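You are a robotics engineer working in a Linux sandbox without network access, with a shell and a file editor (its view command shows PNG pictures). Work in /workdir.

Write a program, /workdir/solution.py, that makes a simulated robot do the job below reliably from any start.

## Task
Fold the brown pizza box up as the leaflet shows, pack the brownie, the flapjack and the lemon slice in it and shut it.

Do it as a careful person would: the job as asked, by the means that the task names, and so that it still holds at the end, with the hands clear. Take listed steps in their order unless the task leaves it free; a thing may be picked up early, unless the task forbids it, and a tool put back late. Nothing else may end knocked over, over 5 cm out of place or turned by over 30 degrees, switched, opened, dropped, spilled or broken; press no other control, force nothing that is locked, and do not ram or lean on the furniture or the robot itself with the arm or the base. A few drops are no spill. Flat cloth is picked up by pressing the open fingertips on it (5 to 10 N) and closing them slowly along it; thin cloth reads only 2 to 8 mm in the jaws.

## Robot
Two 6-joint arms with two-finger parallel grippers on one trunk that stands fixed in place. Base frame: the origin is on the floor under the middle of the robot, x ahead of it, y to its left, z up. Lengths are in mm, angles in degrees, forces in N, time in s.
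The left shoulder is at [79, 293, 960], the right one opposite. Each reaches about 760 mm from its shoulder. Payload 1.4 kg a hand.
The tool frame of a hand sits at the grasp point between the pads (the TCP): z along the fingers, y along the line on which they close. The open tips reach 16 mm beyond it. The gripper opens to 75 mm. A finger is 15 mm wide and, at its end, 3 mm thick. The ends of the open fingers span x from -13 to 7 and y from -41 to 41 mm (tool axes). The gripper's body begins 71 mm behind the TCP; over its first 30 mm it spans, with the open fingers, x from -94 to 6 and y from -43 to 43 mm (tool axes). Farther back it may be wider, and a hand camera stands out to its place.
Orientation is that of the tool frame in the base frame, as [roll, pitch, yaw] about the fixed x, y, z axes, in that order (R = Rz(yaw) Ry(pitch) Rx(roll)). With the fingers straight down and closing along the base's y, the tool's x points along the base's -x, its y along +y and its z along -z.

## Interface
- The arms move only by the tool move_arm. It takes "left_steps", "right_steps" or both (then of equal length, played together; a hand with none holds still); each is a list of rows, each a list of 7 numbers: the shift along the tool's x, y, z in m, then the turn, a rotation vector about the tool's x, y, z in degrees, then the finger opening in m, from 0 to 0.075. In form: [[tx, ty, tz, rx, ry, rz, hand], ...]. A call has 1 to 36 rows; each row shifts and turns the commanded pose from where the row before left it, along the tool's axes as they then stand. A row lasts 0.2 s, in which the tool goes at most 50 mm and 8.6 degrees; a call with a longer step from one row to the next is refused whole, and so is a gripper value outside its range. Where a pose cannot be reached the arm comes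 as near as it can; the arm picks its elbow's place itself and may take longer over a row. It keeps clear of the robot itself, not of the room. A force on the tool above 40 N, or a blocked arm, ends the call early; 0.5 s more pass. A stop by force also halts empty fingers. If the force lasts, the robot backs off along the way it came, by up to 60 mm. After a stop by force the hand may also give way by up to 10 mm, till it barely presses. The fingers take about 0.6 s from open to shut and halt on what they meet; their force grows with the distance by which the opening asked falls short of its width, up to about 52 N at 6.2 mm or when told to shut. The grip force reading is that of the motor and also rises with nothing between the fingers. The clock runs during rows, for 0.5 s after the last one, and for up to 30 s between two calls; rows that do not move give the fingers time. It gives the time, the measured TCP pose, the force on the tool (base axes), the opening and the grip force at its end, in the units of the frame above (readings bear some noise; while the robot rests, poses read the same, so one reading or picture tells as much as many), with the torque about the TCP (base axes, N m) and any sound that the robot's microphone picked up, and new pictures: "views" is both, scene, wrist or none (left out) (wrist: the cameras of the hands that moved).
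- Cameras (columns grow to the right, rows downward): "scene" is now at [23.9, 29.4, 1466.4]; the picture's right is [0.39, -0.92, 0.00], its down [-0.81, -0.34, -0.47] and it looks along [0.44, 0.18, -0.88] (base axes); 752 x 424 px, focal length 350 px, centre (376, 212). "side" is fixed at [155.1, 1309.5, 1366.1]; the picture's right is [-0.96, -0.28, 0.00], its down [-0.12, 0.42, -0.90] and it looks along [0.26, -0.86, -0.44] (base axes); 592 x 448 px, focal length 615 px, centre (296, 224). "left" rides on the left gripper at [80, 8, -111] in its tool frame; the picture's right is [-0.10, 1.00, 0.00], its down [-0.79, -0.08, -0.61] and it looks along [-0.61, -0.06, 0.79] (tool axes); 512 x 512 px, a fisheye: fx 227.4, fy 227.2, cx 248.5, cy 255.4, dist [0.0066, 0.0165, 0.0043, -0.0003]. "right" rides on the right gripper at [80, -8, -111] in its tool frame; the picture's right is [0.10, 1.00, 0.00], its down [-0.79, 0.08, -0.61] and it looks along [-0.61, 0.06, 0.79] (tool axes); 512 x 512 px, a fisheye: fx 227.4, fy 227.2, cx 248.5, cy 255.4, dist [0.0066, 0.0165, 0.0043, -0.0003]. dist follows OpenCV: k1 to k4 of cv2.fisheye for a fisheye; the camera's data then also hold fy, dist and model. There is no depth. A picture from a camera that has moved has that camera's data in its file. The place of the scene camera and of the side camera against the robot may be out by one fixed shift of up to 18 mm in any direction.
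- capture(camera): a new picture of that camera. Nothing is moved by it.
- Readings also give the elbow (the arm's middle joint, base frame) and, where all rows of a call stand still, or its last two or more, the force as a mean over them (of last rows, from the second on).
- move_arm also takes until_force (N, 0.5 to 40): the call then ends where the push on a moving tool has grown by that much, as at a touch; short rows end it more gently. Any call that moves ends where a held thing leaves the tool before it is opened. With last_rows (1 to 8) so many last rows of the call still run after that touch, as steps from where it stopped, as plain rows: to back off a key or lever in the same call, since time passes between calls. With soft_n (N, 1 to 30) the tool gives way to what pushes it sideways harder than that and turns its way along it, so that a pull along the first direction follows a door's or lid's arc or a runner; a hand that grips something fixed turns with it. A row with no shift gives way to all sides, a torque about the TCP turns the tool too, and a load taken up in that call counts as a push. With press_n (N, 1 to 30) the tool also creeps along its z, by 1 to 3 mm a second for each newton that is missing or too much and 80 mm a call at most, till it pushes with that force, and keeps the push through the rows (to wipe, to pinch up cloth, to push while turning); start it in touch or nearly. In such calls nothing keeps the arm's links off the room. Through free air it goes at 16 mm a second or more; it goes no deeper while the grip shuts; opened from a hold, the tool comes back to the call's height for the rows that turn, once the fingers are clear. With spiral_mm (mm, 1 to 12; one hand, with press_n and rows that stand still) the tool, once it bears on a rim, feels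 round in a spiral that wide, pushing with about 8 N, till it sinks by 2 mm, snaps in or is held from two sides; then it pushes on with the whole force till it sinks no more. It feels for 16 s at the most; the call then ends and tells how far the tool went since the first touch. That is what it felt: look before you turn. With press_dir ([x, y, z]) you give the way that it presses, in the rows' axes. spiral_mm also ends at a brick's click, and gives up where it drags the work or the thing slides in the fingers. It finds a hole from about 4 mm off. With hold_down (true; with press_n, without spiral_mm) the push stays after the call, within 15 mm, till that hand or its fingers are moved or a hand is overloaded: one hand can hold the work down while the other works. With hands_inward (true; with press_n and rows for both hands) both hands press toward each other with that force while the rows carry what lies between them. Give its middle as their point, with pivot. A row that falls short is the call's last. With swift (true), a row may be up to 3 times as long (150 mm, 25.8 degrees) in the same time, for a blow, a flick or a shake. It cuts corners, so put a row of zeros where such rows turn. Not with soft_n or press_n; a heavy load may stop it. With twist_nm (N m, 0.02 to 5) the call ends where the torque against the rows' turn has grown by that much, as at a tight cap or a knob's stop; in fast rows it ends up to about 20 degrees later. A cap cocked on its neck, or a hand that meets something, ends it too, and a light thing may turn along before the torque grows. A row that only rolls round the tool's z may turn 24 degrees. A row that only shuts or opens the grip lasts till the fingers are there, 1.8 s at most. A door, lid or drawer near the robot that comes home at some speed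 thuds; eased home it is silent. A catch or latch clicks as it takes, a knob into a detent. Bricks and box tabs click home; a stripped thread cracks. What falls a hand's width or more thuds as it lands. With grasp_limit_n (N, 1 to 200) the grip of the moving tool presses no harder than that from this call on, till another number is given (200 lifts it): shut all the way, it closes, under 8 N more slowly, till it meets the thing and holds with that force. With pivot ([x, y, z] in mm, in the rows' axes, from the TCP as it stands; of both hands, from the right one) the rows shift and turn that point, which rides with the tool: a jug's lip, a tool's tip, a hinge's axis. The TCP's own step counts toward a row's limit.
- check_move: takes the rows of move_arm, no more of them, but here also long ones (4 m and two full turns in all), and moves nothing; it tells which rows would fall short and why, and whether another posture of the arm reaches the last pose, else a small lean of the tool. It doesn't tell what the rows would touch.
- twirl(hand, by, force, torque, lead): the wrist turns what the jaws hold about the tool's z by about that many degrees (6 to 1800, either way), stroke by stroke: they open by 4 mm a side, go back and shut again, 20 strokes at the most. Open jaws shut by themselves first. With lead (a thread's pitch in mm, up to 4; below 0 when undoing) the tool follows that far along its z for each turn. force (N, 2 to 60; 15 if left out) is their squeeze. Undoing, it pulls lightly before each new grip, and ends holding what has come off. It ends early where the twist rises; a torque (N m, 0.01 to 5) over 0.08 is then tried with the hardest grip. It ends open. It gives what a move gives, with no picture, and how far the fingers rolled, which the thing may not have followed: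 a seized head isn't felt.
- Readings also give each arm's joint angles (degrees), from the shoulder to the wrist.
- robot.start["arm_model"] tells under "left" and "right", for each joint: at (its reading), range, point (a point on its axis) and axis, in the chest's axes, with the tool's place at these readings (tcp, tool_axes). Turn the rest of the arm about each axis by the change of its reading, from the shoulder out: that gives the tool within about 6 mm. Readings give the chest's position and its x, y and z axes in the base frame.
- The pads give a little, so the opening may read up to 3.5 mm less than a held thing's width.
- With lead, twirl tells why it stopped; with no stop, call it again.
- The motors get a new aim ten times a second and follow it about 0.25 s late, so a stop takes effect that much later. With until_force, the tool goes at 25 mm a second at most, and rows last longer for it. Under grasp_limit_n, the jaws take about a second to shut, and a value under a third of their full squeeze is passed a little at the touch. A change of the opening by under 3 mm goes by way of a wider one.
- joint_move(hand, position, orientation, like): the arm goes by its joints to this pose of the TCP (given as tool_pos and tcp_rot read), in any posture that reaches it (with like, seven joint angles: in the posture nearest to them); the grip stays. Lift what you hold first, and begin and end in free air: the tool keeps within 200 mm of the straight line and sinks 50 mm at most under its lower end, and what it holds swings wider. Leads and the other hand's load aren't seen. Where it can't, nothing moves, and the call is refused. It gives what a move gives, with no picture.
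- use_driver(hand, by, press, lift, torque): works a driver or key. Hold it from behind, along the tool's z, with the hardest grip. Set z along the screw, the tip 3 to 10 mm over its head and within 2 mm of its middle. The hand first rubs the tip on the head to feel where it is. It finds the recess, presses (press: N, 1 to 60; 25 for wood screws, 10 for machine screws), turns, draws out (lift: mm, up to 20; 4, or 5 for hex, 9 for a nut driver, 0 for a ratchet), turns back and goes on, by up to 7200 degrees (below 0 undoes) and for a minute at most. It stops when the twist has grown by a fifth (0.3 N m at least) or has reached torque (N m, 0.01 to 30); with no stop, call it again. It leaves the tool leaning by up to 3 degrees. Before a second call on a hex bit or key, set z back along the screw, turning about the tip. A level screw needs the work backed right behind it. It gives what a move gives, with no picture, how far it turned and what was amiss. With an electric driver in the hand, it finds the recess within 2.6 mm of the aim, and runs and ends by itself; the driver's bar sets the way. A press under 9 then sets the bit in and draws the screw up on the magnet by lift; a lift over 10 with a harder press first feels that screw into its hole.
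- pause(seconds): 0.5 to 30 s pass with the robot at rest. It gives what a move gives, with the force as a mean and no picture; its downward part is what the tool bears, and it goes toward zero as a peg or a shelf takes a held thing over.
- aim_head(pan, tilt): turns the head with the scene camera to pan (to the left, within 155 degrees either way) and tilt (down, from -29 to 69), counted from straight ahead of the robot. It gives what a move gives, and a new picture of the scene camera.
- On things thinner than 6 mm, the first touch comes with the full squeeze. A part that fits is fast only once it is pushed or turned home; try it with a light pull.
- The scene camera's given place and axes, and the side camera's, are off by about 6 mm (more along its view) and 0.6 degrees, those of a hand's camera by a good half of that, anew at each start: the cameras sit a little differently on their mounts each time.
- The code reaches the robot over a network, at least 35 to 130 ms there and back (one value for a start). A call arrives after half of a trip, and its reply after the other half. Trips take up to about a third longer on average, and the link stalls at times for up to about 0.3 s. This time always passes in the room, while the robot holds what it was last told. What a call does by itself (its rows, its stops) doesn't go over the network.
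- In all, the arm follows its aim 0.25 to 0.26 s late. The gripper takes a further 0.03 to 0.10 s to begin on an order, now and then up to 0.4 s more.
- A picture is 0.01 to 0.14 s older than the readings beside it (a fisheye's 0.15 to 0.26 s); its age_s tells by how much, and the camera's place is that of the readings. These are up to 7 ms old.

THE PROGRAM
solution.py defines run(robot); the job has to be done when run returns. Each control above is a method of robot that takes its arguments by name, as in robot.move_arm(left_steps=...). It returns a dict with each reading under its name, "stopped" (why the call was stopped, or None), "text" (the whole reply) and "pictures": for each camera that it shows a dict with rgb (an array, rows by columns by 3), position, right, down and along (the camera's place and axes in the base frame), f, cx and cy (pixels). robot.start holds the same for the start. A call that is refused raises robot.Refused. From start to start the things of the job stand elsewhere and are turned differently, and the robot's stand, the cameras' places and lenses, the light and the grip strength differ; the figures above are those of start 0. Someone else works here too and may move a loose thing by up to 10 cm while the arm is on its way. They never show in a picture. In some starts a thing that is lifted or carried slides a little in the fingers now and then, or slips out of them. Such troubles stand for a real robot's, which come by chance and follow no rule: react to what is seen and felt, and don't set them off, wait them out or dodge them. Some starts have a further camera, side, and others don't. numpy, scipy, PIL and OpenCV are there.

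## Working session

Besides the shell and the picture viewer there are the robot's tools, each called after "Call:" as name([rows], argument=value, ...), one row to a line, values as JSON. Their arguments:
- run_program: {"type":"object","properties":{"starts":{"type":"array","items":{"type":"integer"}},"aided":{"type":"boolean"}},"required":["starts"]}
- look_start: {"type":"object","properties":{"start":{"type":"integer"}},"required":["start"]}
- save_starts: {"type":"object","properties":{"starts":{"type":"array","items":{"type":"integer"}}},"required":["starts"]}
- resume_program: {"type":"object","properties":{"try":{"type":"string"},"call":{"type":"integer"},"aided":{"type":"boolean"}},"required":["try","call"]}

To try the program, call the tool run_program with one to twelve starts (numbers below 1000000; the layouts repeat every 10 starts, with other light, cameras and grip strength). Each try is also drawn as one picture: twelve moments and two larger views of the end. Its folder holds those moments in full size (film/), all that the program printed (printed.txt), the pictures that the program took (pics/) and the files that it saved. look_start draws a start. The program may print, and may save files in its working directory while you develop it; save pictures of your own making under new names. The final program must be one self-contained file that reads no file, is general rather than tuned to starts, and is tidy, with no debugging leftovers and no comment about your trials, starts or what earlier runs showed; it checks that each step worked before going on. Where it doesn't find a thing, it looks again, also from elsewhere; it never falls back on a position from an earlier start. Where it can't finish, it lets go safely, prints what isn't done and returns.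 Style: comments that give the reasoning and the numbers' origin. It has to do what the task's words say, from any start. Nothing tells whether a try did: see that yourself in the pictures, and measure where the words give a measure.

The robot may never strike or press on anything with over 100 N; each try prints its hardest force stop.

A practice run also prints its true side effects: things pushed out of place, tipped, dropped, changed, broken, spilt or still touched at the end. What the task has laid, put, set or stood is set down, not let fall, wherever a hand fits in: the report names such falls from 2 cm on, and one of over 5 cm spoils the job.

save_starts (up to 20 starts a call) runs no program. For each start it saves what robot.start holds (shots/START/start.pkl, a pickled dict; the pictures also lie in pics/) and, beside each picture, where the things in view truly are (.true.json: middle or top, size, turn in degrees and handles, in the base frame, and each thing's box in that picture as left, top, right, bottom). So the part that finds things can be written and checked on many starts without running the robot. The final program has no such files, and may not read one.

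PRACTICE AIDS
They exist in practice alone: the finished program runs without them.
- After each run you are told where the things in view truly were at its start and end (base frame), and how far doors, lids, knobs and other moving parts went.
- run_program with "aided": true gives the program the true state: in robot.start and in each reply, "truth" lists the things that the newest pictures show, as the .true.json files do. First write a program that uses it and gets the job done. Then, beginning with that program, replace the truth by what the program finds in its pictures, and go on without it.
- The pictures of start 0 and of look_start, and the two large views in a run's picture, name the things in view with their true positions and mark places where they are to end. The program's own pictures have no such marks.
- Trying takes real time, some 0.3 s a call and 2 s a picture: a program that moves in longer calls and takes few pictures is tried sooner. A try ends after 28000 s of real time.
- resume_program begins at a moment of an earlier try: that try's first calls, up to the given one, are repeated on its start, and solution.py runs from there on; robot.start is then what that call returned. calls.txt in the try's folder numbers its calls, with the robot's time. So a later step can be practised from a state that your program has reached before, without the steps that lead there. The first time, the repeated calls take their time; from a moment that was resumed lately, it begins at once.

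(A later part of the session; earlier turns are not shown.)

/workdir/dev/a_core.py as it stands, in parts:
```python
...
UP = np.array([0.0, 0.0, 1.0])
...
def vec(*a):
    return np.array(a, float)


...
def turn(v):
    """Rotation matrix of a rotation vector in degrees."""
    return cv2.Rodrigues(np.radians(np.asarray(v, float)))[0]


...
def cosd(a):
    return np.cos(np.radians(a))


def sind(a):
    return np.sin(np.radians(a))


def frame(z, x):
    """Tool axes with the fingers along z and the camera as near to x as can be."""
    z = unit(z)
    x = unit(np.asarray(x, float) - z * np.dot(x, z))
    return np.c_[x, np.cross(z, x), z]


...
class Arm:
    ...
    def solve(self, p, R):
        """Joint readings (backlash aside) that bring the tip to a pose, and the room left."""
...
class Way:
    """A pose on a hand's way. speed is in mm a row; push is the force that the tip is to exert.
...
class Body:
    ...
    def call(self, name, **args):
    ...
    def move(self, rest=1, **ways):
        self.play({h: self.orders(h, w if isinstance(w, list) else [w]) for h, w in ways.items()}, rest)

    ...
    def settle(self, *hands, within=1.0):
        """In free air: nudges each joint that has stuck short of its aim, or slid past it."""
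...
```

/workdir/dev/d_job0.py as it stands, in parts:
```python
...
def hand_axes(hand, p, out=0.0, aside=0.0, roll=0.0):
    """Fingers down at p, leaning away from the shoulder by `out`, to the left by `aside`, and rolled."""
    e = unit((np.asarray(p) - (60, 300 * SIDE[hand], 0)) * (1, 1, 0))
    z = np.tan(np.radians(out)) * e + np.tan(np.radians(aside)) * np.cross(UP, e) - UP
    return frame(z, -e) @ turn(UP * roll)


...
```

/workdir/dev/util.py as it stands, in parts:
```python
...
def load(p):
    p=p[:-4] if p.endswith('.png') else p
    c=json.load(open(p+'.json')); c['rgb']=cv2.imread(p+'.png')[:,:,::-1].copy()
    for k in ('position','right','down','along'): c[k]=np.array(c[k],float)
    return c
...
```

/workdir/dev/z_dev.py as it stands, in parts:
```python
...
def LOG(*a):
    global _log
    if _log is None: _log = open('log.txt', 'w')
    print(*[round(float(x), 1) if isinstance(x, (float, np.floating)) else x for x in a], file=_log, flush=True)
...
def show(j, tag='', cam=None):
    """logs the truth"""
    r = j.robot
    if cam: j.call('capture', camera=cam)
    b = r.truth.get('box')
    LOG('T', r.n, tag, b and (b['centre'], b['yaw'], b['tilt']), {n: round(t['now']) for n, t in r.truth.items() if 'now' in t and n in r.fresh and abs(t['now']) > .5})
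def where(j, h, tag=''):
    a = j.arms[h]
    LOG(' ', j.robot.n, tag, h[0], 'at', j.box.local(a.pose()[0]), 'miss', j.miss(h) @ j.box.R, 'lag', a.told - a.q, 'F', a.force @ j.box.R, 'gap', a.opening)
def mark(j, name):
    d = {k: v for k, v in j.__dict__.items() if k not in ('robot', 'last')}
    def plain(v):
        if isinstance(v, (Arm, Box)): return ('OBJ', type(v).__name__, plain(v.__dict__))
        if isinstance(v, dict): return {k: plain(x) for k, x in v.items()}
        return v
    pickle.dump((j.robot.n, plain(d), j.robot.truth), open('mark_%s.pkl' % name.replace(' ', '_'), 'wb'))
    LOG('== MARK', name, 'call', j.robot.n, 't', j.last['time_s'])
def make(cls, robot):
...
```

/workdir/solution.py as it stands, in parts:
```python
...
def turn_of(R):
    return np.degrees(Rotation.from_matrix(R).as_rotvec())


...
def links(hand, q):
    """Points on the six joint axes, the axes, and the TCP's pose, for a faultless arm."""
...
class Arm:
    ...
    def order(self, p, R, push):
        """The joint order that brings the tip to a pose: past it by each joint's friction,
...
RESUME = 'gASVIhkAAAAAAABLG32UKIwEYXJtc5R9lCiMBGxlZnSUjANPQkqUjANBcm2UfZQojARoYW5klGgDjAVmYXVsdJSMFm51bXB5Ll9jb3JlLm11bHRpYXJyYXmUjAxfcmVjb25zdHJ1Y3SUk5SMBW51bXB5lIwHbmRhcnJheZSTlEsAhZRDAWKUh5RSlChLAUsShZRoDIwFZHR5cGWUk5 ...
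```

View /workdir/start0/pics/000_scene.png

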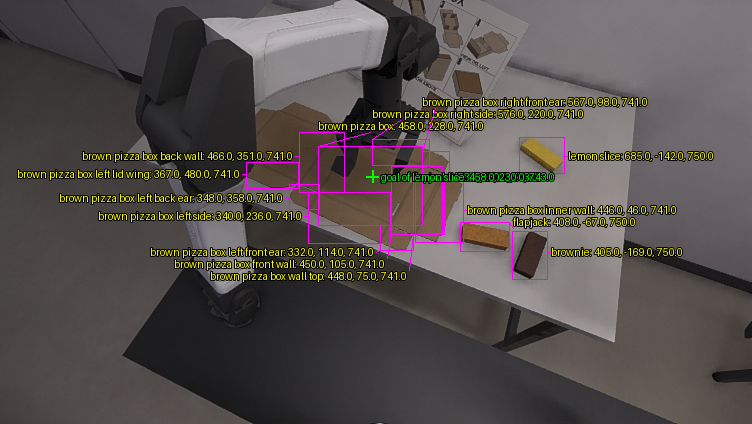

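View /workdir/start0/pics/000_side.png

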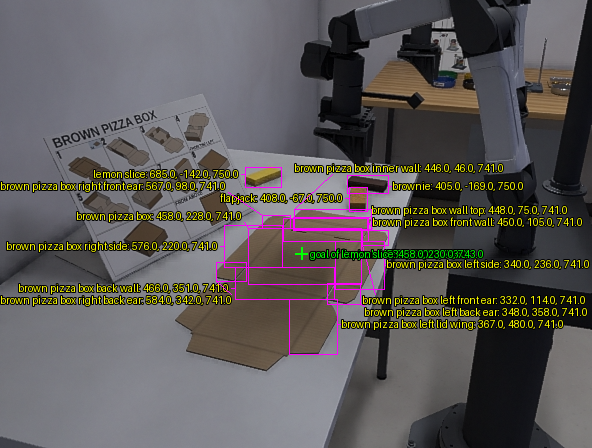

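```bash
cd /workdir; python3 -c "
import json
d=json.load(open('shots/4/pics/000_side.true.json'))
for t in (d if isinstance(d,list) else d['things']): print(t)
" | cut -c1-420; python3 -c "
import pickle
d=pickle.load(open('shots/4/start.pkl','rb')); print(d.keys()); print(d['text'])"
```

```text
{'name': 'brown pizza box', 'centre': [389.0, 133.0, 741.0], 'size': [183.0, 193.0, 3.0], 'yaw': -11.0, 'tilt': 0, 'foot_top_z': [740.0, 743.0], 'box': [221, 232, 386, 294]}
{'name': 'brownie', 'centre': [327.0, -165.0, 750.0], 'size': [100.0, 40.0, 21.0], 'yaw': 137.0, 'tilt': 0, 'foot_top_z': [740.0, 761.0], 'box': [353, 193, 401, 218]}
{'name': 'brown pizza box inside', 'top': [389.0, 135.0, 743.0], 'size': [156.0, 156.0], 'yaw': -11.0}
{'name': 'flapjack', 'centre': [475.0, -177.0, 750.0], 'size': [100.0, 40.0, 21.0], 'yaw': 128.0, 'tilt': 0, 'foot_top_z': [740.0, 761.0], 'box': [286, 187, 324, 210]}
{'name': 'lemon slice', 'centre': [594.0, -144.0, 750.0], 'size': [100.0, 40.0, 21.0], 'yaw': 126.0, 'tilt': 0, 'foot_top_z': [740.0, 761.0], 'box': [228, 187, 260, 211]}
{'name': 'brown pizza box left side', 'centre': [273.0, 156.0, 741.0], 'moves': 'turns', 'axis': [0.19, 0.98, 0.0], 'pivot': [299.0, 150.0, 741.0], 'now': 0.0, 'shut_open': [90.0, 0.0], 'box': [339, 249, 418, 301]}
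{'name': 'brown pizza box back wall', 'centre': [412.0, 254.0, 741.0], 'moves': 'turns', 'axis': [0.98, -0.19, 0.0], 'pivot': [407.0, 228.0, 741.0], 'now': -0.0, 'shut_open': [90.0, 0.0], 'box': [198, 269, 338, 310]}
{'name': 'brown pizza box left back ear', 'centre': [296.0, 276.0, 741.0], 'handles': [[311.0, 296.0, 741.0]], 'moves': 'turns', 'axis': [0.98, -0.19, 0.0], 'pivot': [290.0, 247.0, 741.0], 'now': 0.0, 'shut_open': [90.0, 0.0], 'box': [322, 292, 375, 318]}
{'name': 'brown pizza box right side', 'centre': [505.0, 110.0, 741.0], 'moves': 'turns', 'axis': [-0.19, -0.98, 0.0], 'pivot': [478.0, 115.0, 741.0], 'now': 0.0, 'shut_open': [90.0, 0.0], 'box': [191, 228, 282, 270]}
{'name': 'brown pizza box front wall', 'centre': [365.0, 12.0, 741.0], 'moves': 'turns', 'axis': [-0.98, 0.19, 0.0], 'pivot': [370.0, 38.0, 741.0], 'now': -0.0, 'shut_open': [90.0, 0.0], 'box': [284, 224, 397, 249]}
{'name': 'brown pizza box left front ear', 'centre': [249.0, 35.0, 741.0], 'handles': [[255.0, 11.0, 741.0]], 'moves': 'turns', 'axis': [-0.98, 0.19, 0.0], 'pivot': [254.0, 64.0, 741.0], 'now': -0.0, 'shut_open': [90.0, 0.0], 'box': [387, 238, 423, 254]}
{'name': 'brown pizza box right back ear', 'centre': [528.0, 230.0, 741.0], 'handles': [[528.0, 253.0, 741.0]], 'moves': 'turns', 'axis': [0.98, -0.19, 0.0], 'pivot': [523.0, 201.0, 741.0], 'now': 0.0, 'shut_open': [90.0, 0.0], 'box': [173, 263, 219, 284]}
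{'name': 'brown pizza box wall top', 'centre': [359.0, -17.0, 741.0], 'moves': 'turns', 'axis': [-0.98, 0.19, 0.0], 'pivot': [360.0, -14.0, 741.0], 'now': -0.0, 'shut_open': [90.0, 0.0], 'box': [299, 223, 395, 238]}
{'name': 'brown pizza box lid', 'centre': [435.0, 370.0, 741.0], 'moves': 'turns', 'axis': [0.98, -0.19, 0.0], 'pivot': [417.0, 280.0, 741.0], 'now': 0.0, 'shut_open': [90.0, 0.0], 'box': [103, 283, 318, 382]}
{'name': 'brown pizza box left lid wing', 'centre': [330.0, 394.0, 741.0], 'handles': [[316.0, 409.0, 741.0]], 'moves': 'turns', 'axis': [0.19, 0.98, 0.0], 'pivot': [350.0, 386.0, 741.0], 'now': 0.0, 'shut_open': [90.0, 0.0], 'box': [243, 310, 333, 382]}
{'name': 'brown pizza box inner wall', 'centre': [353.0, -46.0, 741.0], 'handles': [[350.0, -64.0, 741.0]], 'moves': 'turns', 'axis': [-0.98, 0.19, 0.0], 'pivot': [358.0, -21.0, 741.0], 'now': -0.0, 'shut_open': [90.0, 0.0], 'box': [301, 216, 403, 238]}
dict_keys(['stopped', 'text', 'time_s', 'left_tool_pos', 'left_tcp_rot', 'left_contact_force', 'left_torque', 'left_finger_gap', 'left_grasp_force', 'left_joint angles', 'left_elbow', 'right_tool_pos', 'right_tcp_rot', 'right_contact_force', 'right_torque', 'right_finger_gap', 'right_grasp_force', 'right_joint angles', 'right_elbow', 'chest position', 'chest axes', 'head pan, tilt', 'pictures', 'arm_model'])
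time_s: 0.0
left_tool_pos: [354.8, 173.6, 950.2]
left_tcp_rot: [179.7, 0.2, 179.3]
left_contact_force: [-0.2, 0.2, -0.4]
left_torque: [0.03, -0.01, -0.03]
left_finger_gap: 75.3
left_grasp_force: 0.0
left_joint angles: [20.7, 19.9, 0.0, 87.9, 72.1, 90.3, 20.0]
left_elbow: [162.9, 261.2, 1207.6]
right_tool_pos: [256.5, -467.5, 997.2]
right_tcp_rot: [-179.6, -0.2, 179.5]
right_contact_force: [0.5, -1.1, 0.3]
right_torque: [-0.01, -0.02, -0.03]
right_finger_gap: 75.0
right_grasp_force: 0.1
right_joint angles: [-34.6, 4.6, 0.0, 95.9, 79.4, 90.5, -34.2]
right_elbow: [96.3, -324.6, 1222.6]
chest position: [-0.1, 0.1, 960.2]
chest axes: [[1.0, 0.0, 0.0], [0.0, 1.0, 0.0], [0.0, 0.0, 1.0]]
head pan, tilt: [-11.2, 62.2]
```

View /workdir/runs/007_start4/film.png

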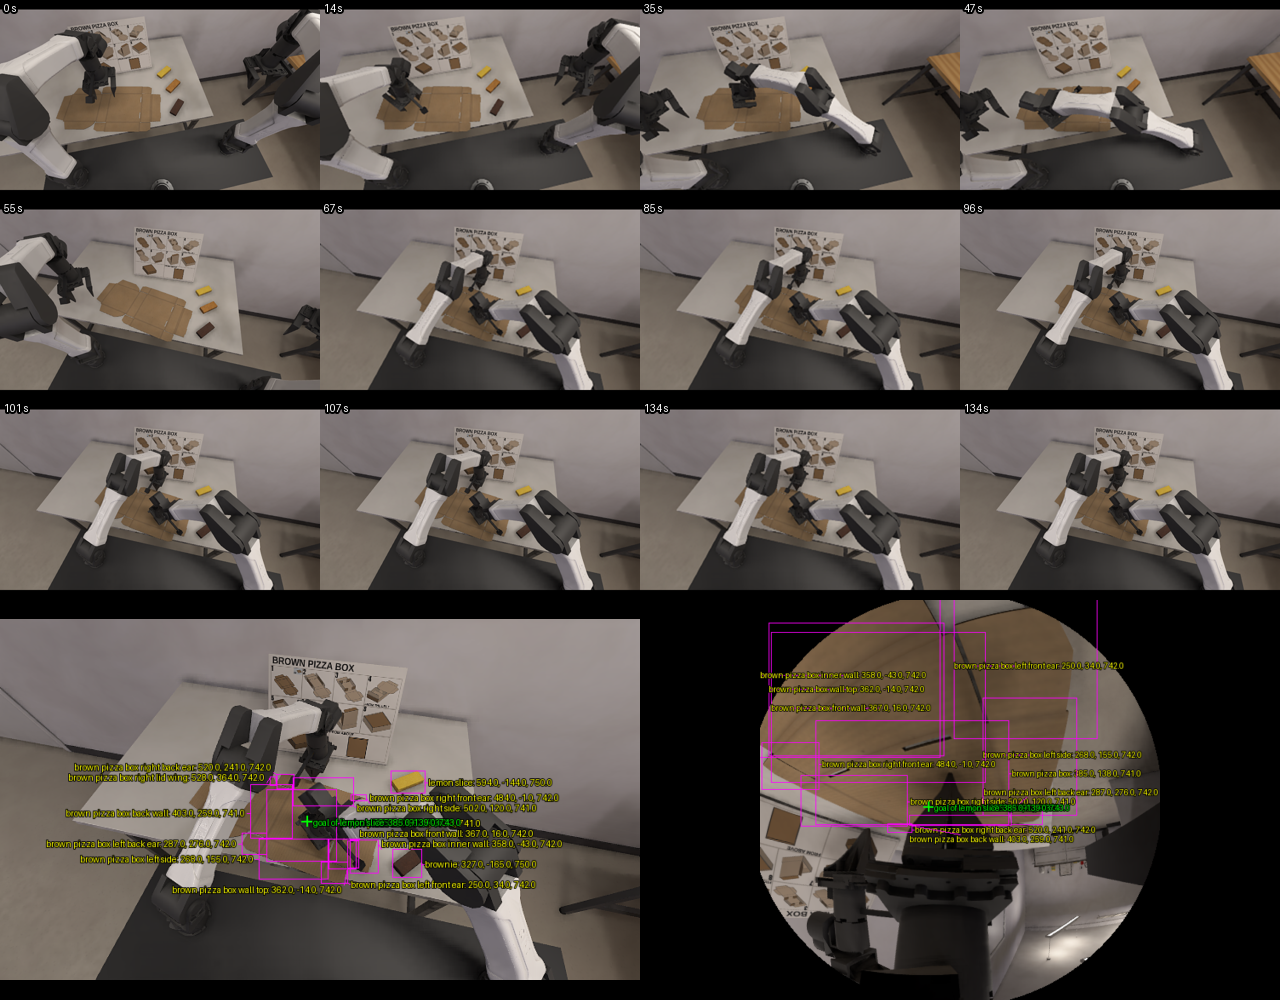

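```bash
cd /workdir/dev; cat > e.py <<'EOF'
def run(robot):
    j = make(Eyes, robot); b = j.box
    j.call('aim_head', pan=12, tilt=58)
    X, Y = b.R[:, 0], b.R[:, 1]
    h = 'left'
    def way(xin, phi, gap, z=1.45, **k):
        R = turn(-Y * phi) @ frame(-UP, Y)
        out = R[:, 1] * np.sign(R[:, 1] @ X)
        return Way(b.at(xin, 20, z) + out * gap / 2, R, gap, **k)
    w = way(76, -2.2, 75, 60, free=True); LOG(j.arms[h].solve(w.p, w.R))
    j.move(left=[w, way(76, -2.2, 75, 9, speed=12)]); j.settle(h); where(j, h, 'hover')
    j.move(left=[way(76, -2.2, 75, -2, speed=3)]); where(j, h, 'down')
    j.move(left=[way(76, -2.2, 75, 1, push=-10 * UP)]); where(j, h, 'press'); show(j, 'press', 'left')
    j.move(left=[way(76 + i * 0.8, -2.2, 75 - i * 11 / 6, 1, push=-10 * UP) for i in range(1, 7)]); where(j, h, 'pinch'); show(j, 'pinch', 'left')
    L = 53.2
    def at(t):
        d = 10.8 - t / 10
        return way(91.6 - d, np.degrees(np.arctan2(L * sind(t), d + L * cosd(t))) - 2.2, np.hypot(L * sind(t), d + L * cosd(t)), 1, push=-10 * UP)
    for a0, a1 in ((0, 15), (15, 30), (30, 45)):
        j.move(left=[at(t) for t in np.arange(a0 + 3, a1 + 1, 3)]); where(j, h, a1); LOG('grip', j.last['left_grasp_force']); show(j, a1, 'left')
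    mark(j, 'p45')
    w = at(45); j.move(left=[Way(w.p, w.R, 75, push=w.push)], rest=3); where(j, h); show(j, 'open', 'left')
    j.call('pause', seconds=10); show(j, 'later', 'left')
EOF
../mk -r 006 cal e.py
```

```text
resume 006_start4 call 27
```

Call:
resume_program(try="006_start4", call=27, aided=true)

```text
start 4: the program ran to its end; ended at 88 s after 20 calls; force stops 0; side effects: bake box is still touched; picture: runs/008_start4/film.png
truly, at the start (base frame, mm): brown pizza box middle [389.0, 133.0, 741.0], turned -11.0 degrees; brownie middle [327.0, -165.0, 750.0], turned 137.0 degrees; brown pizza box inside top [389.0, 135.0, 743.0], turned -11.0 degrees; flapjack middle [475.0, -177.0, 750.0], turned 128.0 degrees; lemon slice middle [594.0, -144.0, 750.0], turned 126.0 degrees; brown pizza box left side middle [273.0, 156.0, 741.0], turned to 0.0 degrees (shut 90.0, open 0.0); brown pizza box back wall middle [412.0, 254.0, 741.0], turned to -0.0 degrees (shut 90.0, open 0.0); brown pizza box left back ear middle [296.0, 276.0, 741.0], turned to 0.0 degrees (shut 90.0, open 0.0); brown pizza box right side middle [505.0, 110.0, 741.0], turned to 0.0 degrees (shut 90.0, open 0.0); brown pizza box front wall middle [365.0, 12.0, 741.0], turned to -0.0 degrees (shut 90.0, open 0.0); brown pizza box left front ear middle [249.0, 35.0, 741.0], turned to -0.0 degrees (shut 90.0, open 0.0); brown pizza box right back ear middle [528.0, 230.0, 741.0], turned to 0.0 degrees (shut 90.0, open 0.0); brown pizza box wall top middle [359.0, -17.0, 741.0], turned to -0.0 degrees (shut 90.0, open 0.0); brown pizza box lid middle [435.0, 370.0, 741.0], turned to 0.0 degrees (shut 90.0, open 0.0); brown pizza box left lid wing middle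 [330.0, 394.0, 741.0], turned to 0.0 degrees (shut 90.0, open 0.0); brown pizza box inner wall middle [353.0, -46.0, 741.0], turned to -0.0 degrees (shut 90.0, open 0.0)
truly, at the end (base frame, mm): brown pizza box middle [390.0, 132.0, 741.0], turned -11.0 degrees; brownie middle [327.0, -165.0, 750.0], turned 137.0 degrees; brown pizza box inside top [391.0, 134.0, 743.0], turned -11.0 degrees; flapjack middle [475.0, -177.0, 750.0], turned 128.0 degrees; lemon slice middle [594.0, -144.0, 750.0], turned 126.0 degrees; brown pizza box right side middle [506.0, 110.0, 742.0], turned to 0.8 degrees (shut 90.0, open 0.0); brown pizza box right back ear middle [529.0, 231.0, 742.0], turned to 0.1 degrees (shut 90.0, open 0.0); brown pizza box back wall middle [414.0, 254.0, 742.0], turned to 0.1 degrees (shut 90.0, open 0.0); brown pizza box right front ear middle [483.0, -10.0, 742.0], turned to 0.1 degrees (shut 90.0, open 0.0); brown pizza box front wall middle [367.0, 11.0, 742.0], turned to -0.0 degrees (shut 90.0, open 0.0); brown pizza box wall top middle [361.0, -18.0, 742.0], turned to -0.0 degrees (shut 90.0, open 0.0); brown pizza box left side middle [274.0, 155.0, 742.0], turned to -0.0 degrees (shut 90.0, open 0.0); brown pizza box right lid wing middle [543.0, 352.0, 742.0], turned to 0.0 degrees (shut 90.0, open 0.0); brown pizza box inner wall middle [356.0, -47.0, 742.0], turned to -0.0 degrees (shut 90.0, open 0.0); brown pizza box left back ear middle [298.0, 275.0, 742.0], turned to 0.0 degrees (shut 90.0, open 0.0); brown pizza box lid middle [436.0, 369.0, 742.0], turned to -0.1 degrees (shut 90.0, open 0.0)
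truly, parts that move: brown pizza box left side turns from 90 (shut) to 0 (open) degrees: 0 at the start, 0 to 0 on the way, -0 at the end; brown pizza box back wall turns from 90 (shut) to 0 (open) degrees: -0 at the start, -0 to 0.1 on the way, 0.1 at the end; brown pizza box left back ear turns from 90 (shut) to 0 (open) degrees: 0 at the start, 0 to 0 on the way, 0 at the end; brown pizza box right side turns from 90 (shut) to 0 (open) degrees: 0 at the start, 0 to 0.8 on the way, 0.8 at the end; brown pizza box front wall turns from 90 (shut) to 0 (open) degrees: -0 at the start, -0 to -0 on the way, -0 at the end; brown pizza box left front ear turns from 90 (shut) to 0 (open) degrees: -0 at the start, -0 to -0 on the way, -0 at the end; brown pizza box right back ear turns from 90 (shut) to 0 (open) degrees: 0 at the start, 0 to 0.1 on the way, 0.1 at the end; brown pizza box wall top turns from 90 (shut) to 0 (open) degrees: -0 at the start, -0 to -0 on the way, -0 at the end
```

```bash
cd /workdir; cat runs/008*/log.txt; dev/vw . -k 0.8 left
```

```text
(array([ 25.3,  57.5,  57.7,  66.3,  87.2, -76.6]), np.float64(20.812550699302534))
  32 hover l at [111.1  21.7   6.2] miss [-2.3  1.7 -1.3] lag [ 0.4 -1.   0.4  1.  -1.  -0.3] F [ 5.6 -0.6 -0.9] gap 75.3
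  33 down l at [111.1  21.3   4.2] miss [-2.3  1.3  7.7] lag [ 0.4  2.4  0.9 -2.  -1.1 -0.2] F [-1.7  1.5  6.5] gap 75.2
  34 press l at [111.9  20.7   3.8] miss [-1.6  0.7  4.2] lag [ 0.4  2.7  1.4 -0.8 -2.9 -0.2] F [2.4 0.  7.1] gap 75.2
T 35 press ([389.0, 133.0, 742.0], -11.0, 0) {}
  36 pinch l at [113.8  20.3   3.2] miss [1.  0.3 3.4] lag [ 0.4  2.8  1.9 -0.8 -2.9 -0.1] F [ 1.8 -0.5  8.5] gap 65.5
T 37 pinch ([390.0, 133.0, 741.0], -11.0, 0) {}
  38 15 l at [110.4  19.2   9.2] miss [-2.4 -0.8  2.5] lag [ 0.2  2.6  2.5  0.8 -1.7  1.6] F [ 4.7 -0.4 10.7] gap 62.7
grip 0.1
T 39 15 ([390.0, 133.0, 741.0], -11.0, 0) {'side+': 1}
  40 30 l at [106.5  19.6  15.2] miss [-4.7 -0.4  1.9] lag [ 0.2  2.7  2.7  3.1 -2.2  2.1] F [ 2.4 -1.1 10.6] gap 60.2
grip 0.1
T 41 30 ([390.0, 133.0, 741.0], -11.0, 0) {'side+': 1}
  42 45 l at [100.8  19.3  20.1] miss [-7.2 -0.7  1.2] lag [ 0.   3.2  2.3  5.8 -2.5  0.7] F [ 0.5 -0.2 10.2] gap 57.1
grip 0.0
T 43 45 ([390.0, 133.0, 741.0], -11.0, 0) {'side+': 1}
== MARK p45 call 43 t 75.7
  44  l at [106.7  19.4  25.8] miss [-1.3 -0.6  6.9] lag [ 0.1  3.4  2.4  7.  -3.1  1. ] F [ 0.8 -0.1 11.7] gap 74.2
T 45 open ([390.0, 132.0, 741.0], -11.0, 0) {'side+': 1}
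T 47 later ([390.0, 132.0, 741.0], -11.0, 0) {'side+': 1}
/workdir/runs/008_start4 ['047_left', '049_left', '051_left', '054_left', '056_left', '058_left', '061_left']
```

View /workdir/tmp/a.png

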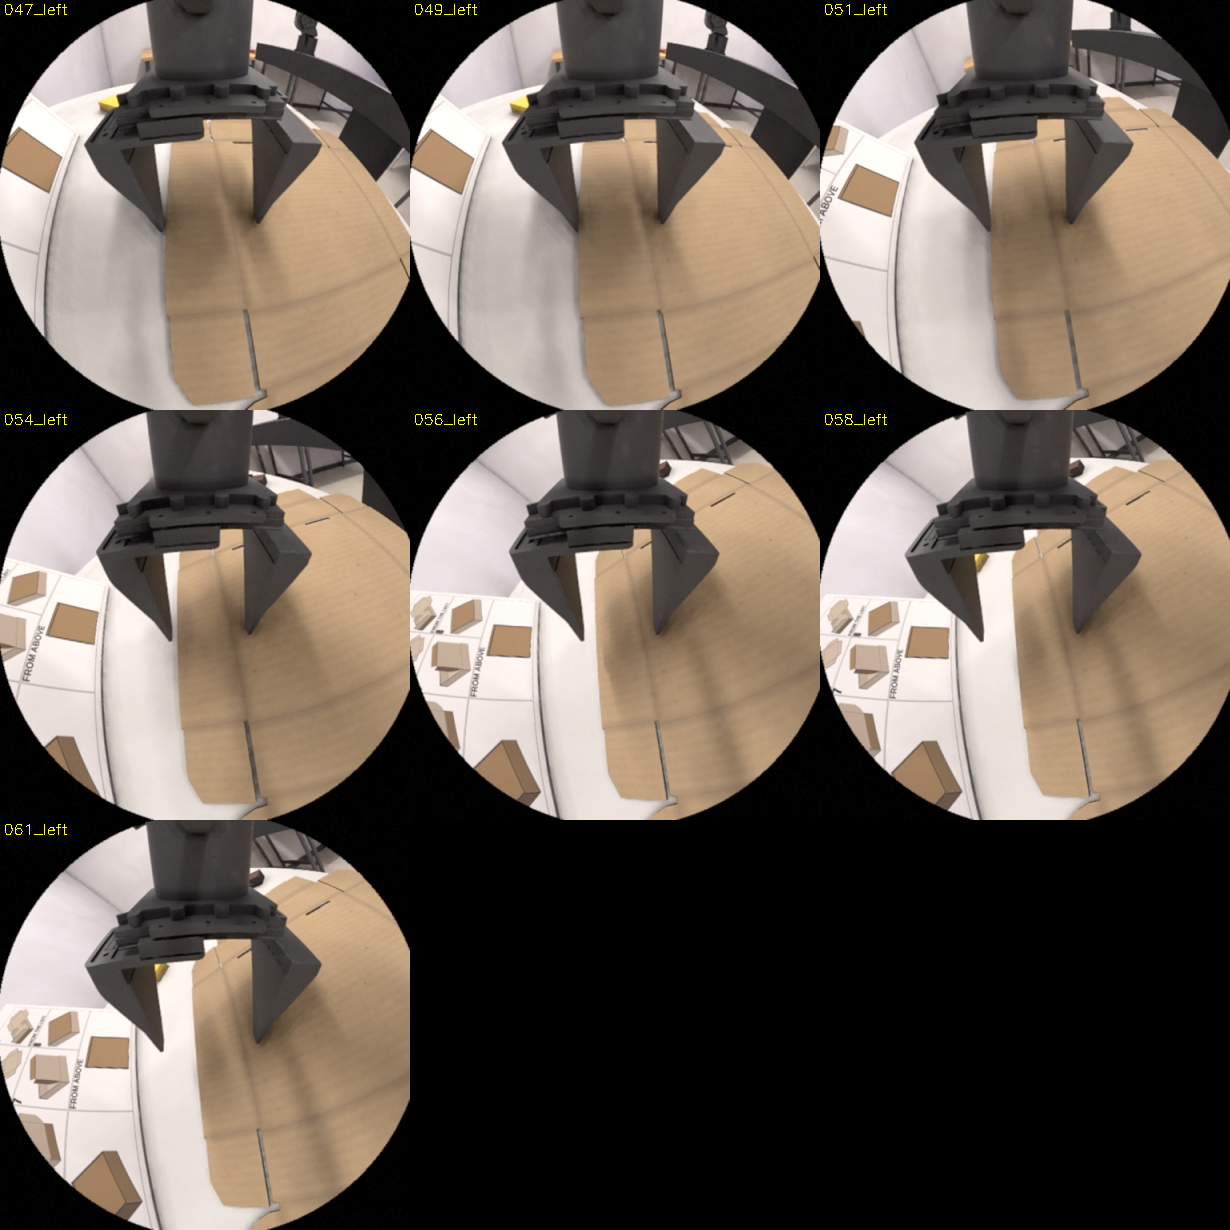

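```bash
cd /workdir/dev; cat > e.py <<'EOF'
def run(robot):
    j = make(Eyes, robot); b = j.box
    j.call('aim_head', pan=12, tilt=58)
    X, Y = b.R[:, 0], b.R[:, 1]
    h = 'left'
    def way(xin, phi, gap, z=1.45, **k):
        R = turn(-Y * phi) @ frame(-UP, Y)
        out = R[:, 1] * np.sign(R[:, 1] @ X)
        return Way(b.at(xin, 20, z) + out * gap / 2, R, gap, **k)
    w = way(76, -2.2, 75, 60, free=True); LOG(j.arms[h].solve(w.p, w.R))
    j.move(left=[w, way(76, -2.2, 75, 9, speed=12)]); j.settle(h); where(j, h, 'hover')
    j.move(left=[way(76, -3.5, 75, -2, speed=3), way(76, -3.5, 75, 1, push=-12 * UP)]); where(j, h, 'press'); mark(j, 'press')
    for g in (68, 64, 60):
        j.move(left=[way(76 + (75 - g) / 3, -3.5, g, 1, push=-12 * UP)], rest=3); where(j, h, 'pinch'); LOG('grip', j.last['left_grasp_force'])
    show(j, 'pinch', 'left')
    L = 53.2
    def at(t):
        d = 8.5 - t / 10
        return way(91.6 - d, np.degrees(np.arctan2(L * sind(t), d + L * cosd(t))) - 3.5, np.hypot(L * sind(t), d + L * cosd(t)) - 2, 1, push=-12 * UP)
    for a0, a1 in ((0, 15), (15, 30), (30, 45)):
        j.move(left=[at(t) for t in np.arange(a0 + 3, a1 + 1, 3)]); where(j, h, a1); LOG('grip', j.last['left_grasp_force']); show(j, a1, 'left')
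    mark(j, 'p45')
    w = at(45); j.move(left=[Way(w.p, w.R, 75, push=w.push)], rest=3); where(j, h); show(j, 'open', 'left')
    j.call('pause', seconds=10); show(j, 'later', 'left')
EOF
../mk -r 006 cal e.py
```

```text
resume 006_start4 call 27
```

Call:
resume_program(try="006_start4", call=27, aided=true)

```text
start 4: the program ran to its end; ended at 88 s after 20 calls; force stops 0; side effects: bake box is still touched; picture: runs/009_start4/film.png
truly, at the start (base frame, mm): brown pizza box middle [389.0, 133.0, 741.0], turned -11.0 degrees; brownie middle [327.0, -165.0, 750.0], turned 137.0 degrees; brown pizza box inside top [389.0, 135.0, 743.0], turned -11.0 degrees; flapjack middle [475.0, -177.0, 750.0], turned 128.0 degrees; lemon slice middle [594.0, -144.0, 750.0], turned 126.0 degrees; brown pizza box left side middle [273.0, 156.0, 741.0], turned to 0.0 degrees (shut 90.0, open 0.0); brown pizza box back wall middle [412.0, 254.0, 741.0], turned to -0.0 degrees (shut 90.0, open 0.0); brown pizza box left back ear middle [296.0, 276.0, 741.0], turned to 0.0 degrees (shut 90.0, open 0.0); brown pizza box right side middle [505.0, 110.0, 741.0], turned to 0.0 degrees (shut 90.0, open 0.0); brown pizza box front wall middle [365.0, 12.0, 741.0], turned to -0.0 degrees (shut 90.0, open 0.0); brown pizza box left front ear middle [249.0, 35.0, 741.0], turned to -0.0 degrees (shut 90.0, open 0.0); brown pizza box right back ear middle [528.0, 230.0, 741.0], turned to 0.0 degrees (shut 90.0, open 0.0); brown pizza box wall top middle [359.0, -17.0, 741.0], turned to -0.0 degrees (shut 90.0, open 0.0); brown pizza box lid middle [435.0, 370.0, 741.0], turned to 0.0 degrees (shut 90.0, open 0.0); brown pizza box left lid wing middle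 [330.0, 394.0, 741.0], turned to 0.0 degrees (shut 90.0, open 0.0); brown pizza box inner wall middle [353.0, -46.0, 741.0], turned to -0.0 degrees (shut 90.0, open 0.0)
truly, at the end (base frame, mm): brown pizza box middle [390.0, 133.0, 741.0], turned -11.0 degrees; brownie middle [327.0, -165.0, 750.0], turned 137.0 degrees; brown pizza box inside top [390.0, 135.0, 743.0], turned -11.0 degrees; flapjack middle [475.0, -177.0, 750.0], turned 128.0 degrees; lemon slice middle [594.0, -144.0, 750.0], turned 126.0 degrees; brown pizza box right side middle [506.0, 110.0, 742.0], turned to 0.4 degrees (shut 90.0, open 0.0); brown pizza box right back ear middle [529.0, 231.0, 742.0], turned to 0.1 degrees (shut 90.0, open 0.0); brown pizza box right front ear middle [482.0, -10.0, 742.0], turned to 0.3 degrees (shut 90.0, open 0.0); brown pizza box back wall middle [414.0, 254.0, 741.0], turned to 0.1 degrees (shut 90.0, open 0.0); brown pizza box front wall middle [366.0, 12.0, 742.0], turned to 0.1 degrees (shut 90.0, open 0.0); brown pizza box wall top middle [361.0, -17.0, 742.0], turned to -0.0 degrees (shut 90.0, open 0.0); brown pizza box left side middle [274.0, 156.0, 742.0], turned to 0.0 degrees (shut 90.0, open 0.0); brown pizza box right lid wing middle [543.0, 353.0, 742.0], turned to 0.0 degrees (shut 90.0, open 0.0); brown pizza box inner wall middle [355.0, -46.0, 742.0], turned to -0.0 degrees (shut 90.0, open 0.0); leaflet middle [744.0, 141.0, 873.0], turned -88.0 degrees; brown pizza box left back ear middle [298.0, 276.0, 742.0], turned to 0.0 degrees (shut 90.0, open 0.0)
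truly, parts that move: brown pizza box left side turns from 90 (shut) to 0 (open) degrees: 0 at the start, 0 to 0 on the way, 0 at the end; brown pizza box back wall turns from 90 (shut) to 0 (open) degrees: -0 at the start, -0 to 0.1 on the way, 0.1 at the end; brown pizza box left back ear turns from 90 (shut) to 0 (open) degrees: 0 at the start, 0 to 0 on the way, 0 at the end; brown pizza box right side turns from 90 (shut) to 0 (open) degrees: 0 at the start, 0 to 0.4 on the way, 0.4 at the end; brown pizza box front wall turns from 90 (shut) to 0 (open) degrees: -0 at the start, -0 to 0.2 on the way, 0.1 at the end; brown pizza box left front ear turns from 90 (shut) to 0 (open) degrees: -0 at the start, -0 to -0 on the way, -0 at the end; brown pizza box right back ear turns from 90 (shut) to 0 (open) degrees: 0 at the start, 0 to 0.1 on the way, 0.1 at the end; brown pizza box wall top turns from 90 (shut) to 0 (open) degrees: -0 at the start, -0 to -0 on the way, -0 at the end
```

```bash
cd /workdir; cat runs/009*/log.txt; dev/vw . -k 0.8 left
```

```text
(array([ 25.3,  57.5,  57.7,  66.3,  87.2, -76.6]), np.float64(20.812550699302534))
  32 hover l at [112.1  21.5   6.2] miss [-1.4  1.5 -1.3] lag [ 0.4 -1.2  0.8  0.9 -1.  -0.4] F [ 8.6 -1.  -0.4] gap 75.3
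  33 press l at [114.8  18.7   4.4] miss [ 1.4 -1.3  5.7] lag [-0.1  3.1  1.1 -1.4 -3.  -0.6] F [-2.9 -0.3  9.1] gap 75.2
== MARK press call 33 t 65.8
  34 pinch l at [116.3  18.5   2.8] miss [ 4.  -1.5  3.8] lag [ 0.1  3.2  2.8 -1.6 -2.9 -0.4] F [ 3.7 -1.3 12.3] gap 67.5
grip 0.1
  35 pinch l at [117.5  17.9   2.5] miss [ 5.9 -2.1  3.5] lag [ 0.2  3.1  2.9 -1.2 -3.  -0.3] F [ 4.2 -1.  11.8] gap 64.2
grip 1.6
  36 pinch l at [116.3  17.8   2.8] miss [ 5.4 -2.2  3.6] lag [ 0.2  3.3  2.5 -1.  -2.9 -0.1] F [ 6.6 -1.6 12.3] gap 61.1
grip 5.6
T 37 pinch ([390.0, 133.0, 741.0], -11.0, 0) {}
  38 15 l at [112.8  17.2   8.3] miss [-0.4 -2.8  2.4] lag [ 0.2  3.   3.3  1.3 -1.9  1.6] F [ 5.4 -1.1 12.2] gap 58.3
grip 0.1
T 39 15 ([389.0, 133.0, 741.0], -11.0, 0) {}
  40 30 l at [108.2  17.3  13.8] miss [-3.5 -2.7  1.5] lag [ 0.2  3.2  3.2  4.6 -2.3  2. ] F [ 4.  -0.6 11.9] gap 55.4
grip 0.1
T 41 30 ([390.0, 133.0, 741.0], -11.0, 0) {}
  42 45 l at [102.2  18.   18.2] miss [-6.5 -2.   0.3] lag [ 0.   3.6  2.7  7.9 -2.8  1. ] F [ 0.8 -0.9 13. ] gap 53.7
grip 0.0
T 43 45 ([390.0, 133.0, 741.0], -11.0, 0) {}
== MARK p45 call 43 t 75.8
  44  l at [108.9  17.7  24.9] miss [ 0.1 -2.3  7. ] lag [ 0.   3.8  3.   9.2 -3.6  1.3] F [ 1.5 -0.4 12.6] gap 74.0
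T 45 open ([390.0, 133.0, 741.0], -11.0, 0) {}
T 47 later ([390.0, 133.0, 741.0], -11.0, 0) {}
/workdir/runs/009_start4 ['049_left', '051_left', '054_left', '056_left', '058_left', '061_left']
```

```bash
cd /workdir; dev/vw . -c 150,220,370,330 -k 5 -n 1 49 51
```

```text
/workdir/runs/009_start4 ['049_left', '051_left']
```

View /workdir/tmp/a.png

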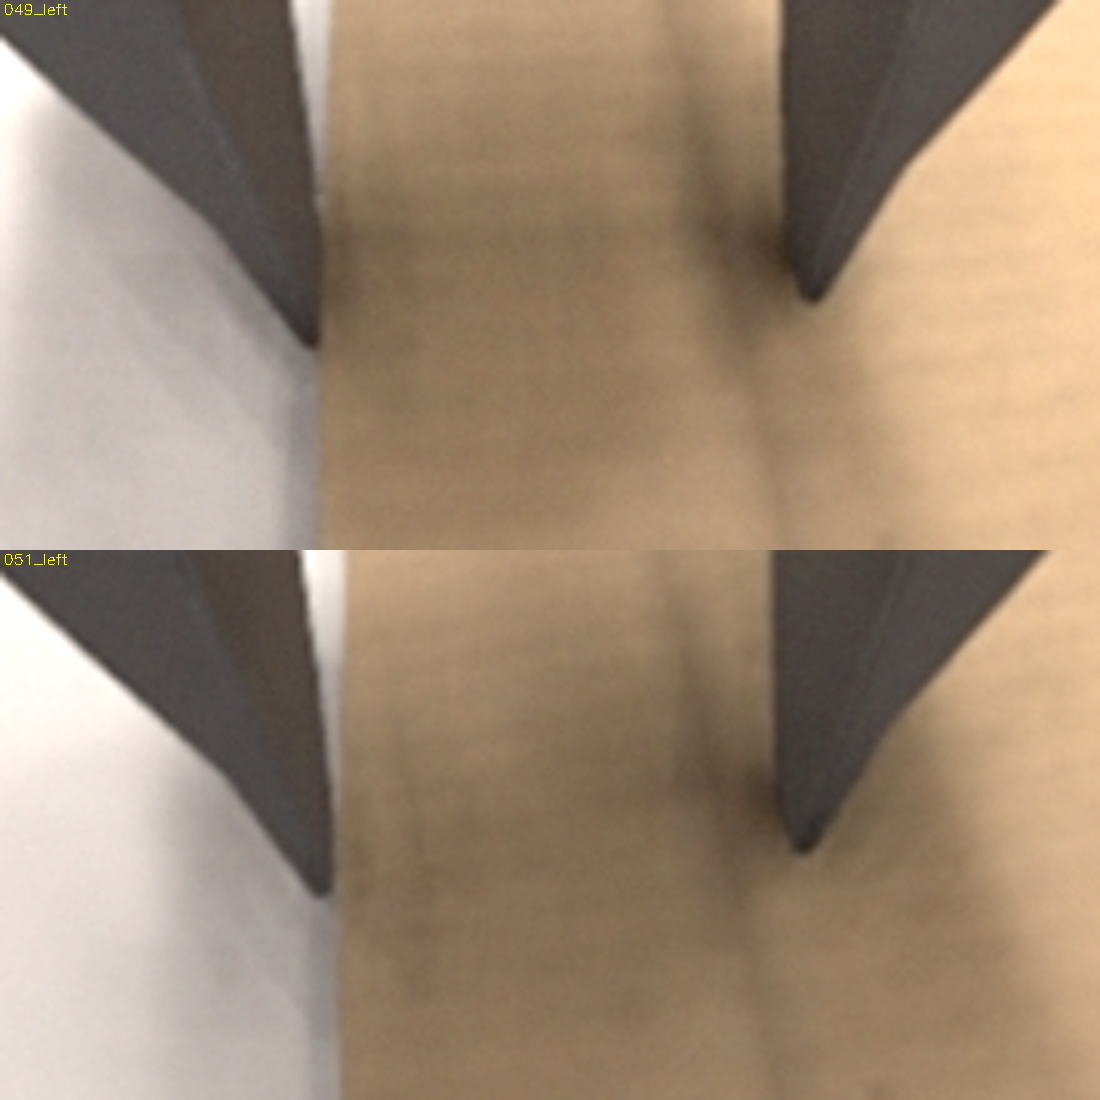

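```bash
cd /workdir/dev; cat > e.py <<'EOF'
def run(robot):
    j = make(Eyes, robot); b = j.box
    j.call('aim_head', pan=12, tilt=58)
    X, Y = b.R[:, 0], b.R[:, 1]
    p = b.at(-50, -20, 1.5); R = hand_axes('right', p, 35); p = p - R @ vec(7, 0, 0)
    j.move(right=[Way(p + 60 * UP, R, 0, free=True), Way(p + 8 * UP, R, speed=12)]); j.settle('right'); where(j, 'right')
    j.move(right=[Way(p - 4 * UP, R, speed=3), Way(p, R, push=-20 * UP)])
    where(j, 'right')
    R = frame(-UP + np.tan(np.radians(4)) * X, -X); c = R @ vec(7, 0, 0)
    y0 = 20
    LOG(j.arms['left'].solve(b.at(153, y0, -1.5) - c, R))
    def arc(t, r=53.2, dz=-1.5, F=8.0, T=0.0):
        d = X * cosd(t) + UP * sind(t); n = UP * cosd(t) - X * sind(t)
        return Way(b.at(91.6, y0, 0) + r * d + dz * UP - c, R, speed=4, push=-F * d + T * n)
    p = b.at(153, y0, -1.5) - c
    j.move(left=[Way(p + 60 * UP, R, 0, free=True), Way(p + 8 * UP, R, speed=12)]); j.settle('left'); where(j, 'left')
    j.move(left=[Way(p - 3 * UP, R, speed=3), Way(p, R, push=-4 * UP)]); where(j, 'left')
    j.move(left=[arc(0, F=3, T=-4), arc(0, F=8, T=-4)]); where(j, 'left'); where(j, 'right'); show(j, 'touch', 'left')
    mark(j, 'touch')
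    for a0, a1 in ((0, 6), (6, 12), (12, 21), (21, 30), (30, 60)):
        j.move(left=[arc(t, T=min(2, t / 3), F=8 if t < 30 else 8 - (t - 30) / 5) for t in np.arange(a0 + 3, a1 + 1, 3)]); where(j, 'left'); show(j, a1, 'left')
    j.move(left=[arc(t, dz=-2.5 - (t - 60) / 3, F=0, T=2) for t in np.arange(65, 91, 5)]); where(j, 'left'); show(j, 90, 'left')
    mark(j, 'up')
    j.move(left=[Way(b.at(91.6 + 60, y0, 25) - c, R, speed=8)]); show(j, 'released', 'left')
    j.call('pause', seconds=10); show(j, 'later', 'left')
EOF
../mk -r 006 cal e.py
```

```text
resume 006_start4 call 27
```

Call:
resume_program(try="006_start4", call=27, aided=true)

```text
start 4: the program crashed; ended at 66 s after 6 calls; force stops 0; side effects: bake box is still touched; picture: runs/010_start4/film.png
truly, at the start (base frame, mm): brown pizza box middle [389.0, 133.0, 741.0], turned -11.0 degrees; brownie middle [327.0, -165.0, 750.0], turned 137.0 degrees; brown pizza box inside top [389.0, 135.0, 743.0], turned -11.0 degrees; flapjack middle [475.0, -177.0, 750.0], turned 128.0 degrees; lemon slice middle [594.0, -144.0, 750.0], turned 126.0 degrees; brown pizza box left side middle [273.0, 156.0, 741.0], turned to 0.0 degrees (shut 90.0, open 0.0); brown pizza box back wall middle [412.0, 254.0, 741.0], turned to -0.0 degrees (shut 90.0, open 0.0); brown pizza box left back ear middle [296.0, 276.0, 741.0], turned to 0.0 degrees (shut 90.0, open 0.0); brown pizza box right side middle [505.0, 110.0, 741.0], turned to 0.0 degrees (shut 90.0, open 0.0); brown pizza box front wall middle [365.0, 12.0, 741.0], turned to -0.0 degrees (shut 90.0, open 0.0); brown pizza box left front ear middle [249.0, 35.0, 741.0], turned to -0.0 degrees (shut 90.0, open 0.0); brown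 pizza box right back ear middle [528.0, 230.0, 741.0], turned to 0.0 degrees (shut 90.0, open 0.0); brown pizza box wall top middle [359.0, -17.0, 741.0], turned to -0.0 degrees (shut 90.0, open 0.0); brown pizza box lid middle [435.0, 370.0, 741.0], turned to 0.0 degrees (shut 90.0, open 0.0); brown pizza box left lid wing middle [330.0, 394.0, 741.0], turned to 0.0 degrees (shut 90.0, open 0.0); brown pizza box inner wall middle [353.0, -46.0, 741.0], turned to -0.0 degrees (shut 90.0, open 0.0)
truly, at the end (base frame, mm): brown pizza box middle [389.0, 133.0, 741.0], turned -11.0 degrees; brownie middle [327.0, -165.0, 750.0], turned 137.0 degrees; brown pizza box inside top [389.0, 135.0, 743.0], turned -11.0 degrees; flapjack middle [475.0, -177.0, 750.0], turned 128.0 degrees; lemon slice middle [594.0, -144.0, 750.0], turned 126.0 degrees; brown pizza box left side middle [273.0, 156.0, 742.0], turned to 0.0 degrees (shut 90.0, open 0.0); brown pizza box front wall middle [365.0, 12.0, 742.0], turned to 0.0 degrees (shut 90.0, open 0.0); brown pizza box left front ear middle [249.0, 36.0, 742.0], turned to 0.0 degrees (shut 90.0, open 0.0); brown pizza box wall top middle [359.0, -17.0, 742.0], turned to -0.0 degrees (shut 90.0, open 0.0); brown pizza box back wall middle [413.0, 254.0, 742.0], turned to 0.0 degrees (shut 90.0, open 0.0); brown pizza box left back ear middle [297.0, 276.0, 742.0], turned to 0.0 degrees (shut 90.0, open 0.0); brown pizza box inner wall middle [354.0, -46.0, 742.0], turned to -0.0 degrees (shut 90.0, open 0.0); brown pizza box right side middle [505.0, 110.0, 742.0], turned to 0.0 degrees (shut 90.0, open 0.0); brown pizza box right front ear middle [481.0, -10.0, 742.0], turned to -0.0 degrees (shut 90.0, open 0.0); brown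 pizza box right back ear middle [528.0, 231.0, 742.0], turned to 0.0 degrees (shut 90.0, open 0.0); brown pizza box left lid wing middle [330.0, 394.0, 742.0], turned to 0.0 degrees (shut 90.0, open 0.0)
truly, parts that move: brown pizza box left side turns from 90 (shut) to 0 (open) degrees: 0 at the start, 0 to 0 on the way, 0 at the end; brown pizza box back wall turns from 90 (shut) to 0 (open) degrees: -0 at the start, -0 to -0 on the way, 0 at the end; brown pizza box left back ear turns from 90 (shut) to 0 (open) degrees: 0 at the start, 0 to 0 on the way, 0 at the end; brown pizza box right side turns from 90 (shut) to 0 (open) degrees: 0 at the start, 0 to 0 on the way, 0 at the end; brown pizza box front wall turns from 90 (shut) to 0 (open) degrees: -0 at the start, -0 to -0 on the way, 0 at the end; brown pizza box left front ear turns from 90 (shut) to 0 (open) degrees: -0 at the start, -0 to -0 on the way, 0 at the end; brown pizza box right back ear turns from 90 (shut) to 0 (open) degrees: 0 at the start, 0 to 0 on the way, 0 at the end; brown pizza box wall top turns from 90 (shut) to 0 (open) degrees: -0 at the start, -0 to -0 on the way, -0 at the end
Traceback (most recent call last):
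  File "solution.py", line 641, in run
    j.move(right=[Way(p - 4 * UP, R, speed=3), Way(p, R, push=-20 * UP)])
    ~~~~~~^^^^^^^^^^^^^^^^^^^^^^^^^^^^^^^^^^^^^^^^^^^^^^^^^^^^^^^^^^^^^^^
  File "solution.py", line 232, in move
    self.play({h: self.orders(h, w if isinstance(w, list) else [w]) for h, w in ways.items()}, rest)
    ~~~~~~~~~^^^^^^^^^^^^^^^^^^^^^^^^^^^^^^^^^^^^^^^^^^^^^^^^^^^^^^^^^^^^^^^^^^^^^^^^^^^^^^^^^^^^^^^
  File "solution.py", line 228, in play
    raise Failed('a move was cut short: %s' % (reply['stopped'] or [
<run_path>.Failed: a move was cut short: stopped in row 12 (right hand): the arm was blocked (hand on something outside); the commanded pose is now the measured one
```

```bash
cd /workdir; cat runs/010*/log.txt; dev/vw . -k 0.8 left
```

```text
  32  r at [-46.  -13.6  14.5] miss [1.9 1.1 1. ] lag [-0.5 -1.1 -0.9  1.1 -0.9 -0.7] F [-1.  -1.4 -1.5] gap 0.0
   # 33 ['stops so far: 1', 'stopped in row 12 (right hand): the arm was blocked (hand on something outside); the commanded pose is now the measured one']Traceback (most recent call last):
  File "/workdir/dev/vw", line 21, in <module>
    H=max(i.shape[0] for i in ims);W=max(i.shape[1] for i in ims)
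ValueError: max() iterable argument is empty
```

```bash
cd /workdir; cat runs/010*/calls.txt | tail -8 | cut -c1-300; cat > dev/t4.py <<'EOF'
import sys; sys.path.insert(0,'/workdir')
from solution import *
import solution
n,d,tr=pickle.loads(base64.b64decode(RESUME))
class Rb: 
    start={}; Refused=Exception
j=make(Eyes,Rb()); b=j.box
for pp,lean,F in (((-40,-50,1.5),30,12),((-50,-20,1.5),35,20),((-50,-20,1.5),35,17),((-50,-20,1.5),15,20)):
    p=b.at(*pp); R=hand_axes('right',p,lean); a=j.arms['right']
    q0=a.order(p+UP,R,np.zeros(3)); q0=a.solve(p,R)[0]; q1=a.order(p,R,-F*UP)
    _,_,p0,R0=links('right',q0); _,_,p1,R1=links('right',q1)
    print(q1-q0,p1-p0,np.linalg.norm(p1-p0),np.linalg.norm(turn_of(R0.T@R1)))
EOF
python3 dev/t4.py
```

```text
26 47.5 s capture
27 53.6 s move_arm
28 54.9 s aim_head
29 60.2 s move_arm
30 61.0 s move_arm
31 61.8 s move_arm
32 62.6 s move_arm
33 66.1 s move_arm
[ 0.6  5.2  1.6  5.  -1.  -0.8] [-35.8 -39.  -49.7] 72.6228866898832 11.861234626972493
[ 0.6  8.1  3.4 11.4 -1.   0. ] [-64.1 -86.1 -83.7] 136.1066649270367 22.935022205547167
[ 0.6  7.1  2.7  9.6 -1.   0. ] [-54.4 -71.  -74.6] 116.46573923180547 19.411300753978985
[ 0.6  8.1  3.1  2.1 -0.8 -0.8] [-38.9 -48.6 -75.1] 97.50917570426536 13.377192161682808
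```

```bash
cd /workdir/dev; sed -i "s/hand_axes('right', p, 35)/hand_axes('right', p, 22)/; s/push=-20 \* UP/push=-15 * UP/" e.py; ../mk -r 006 cal e.py
```

```text
resume 006_start4 call 27
```

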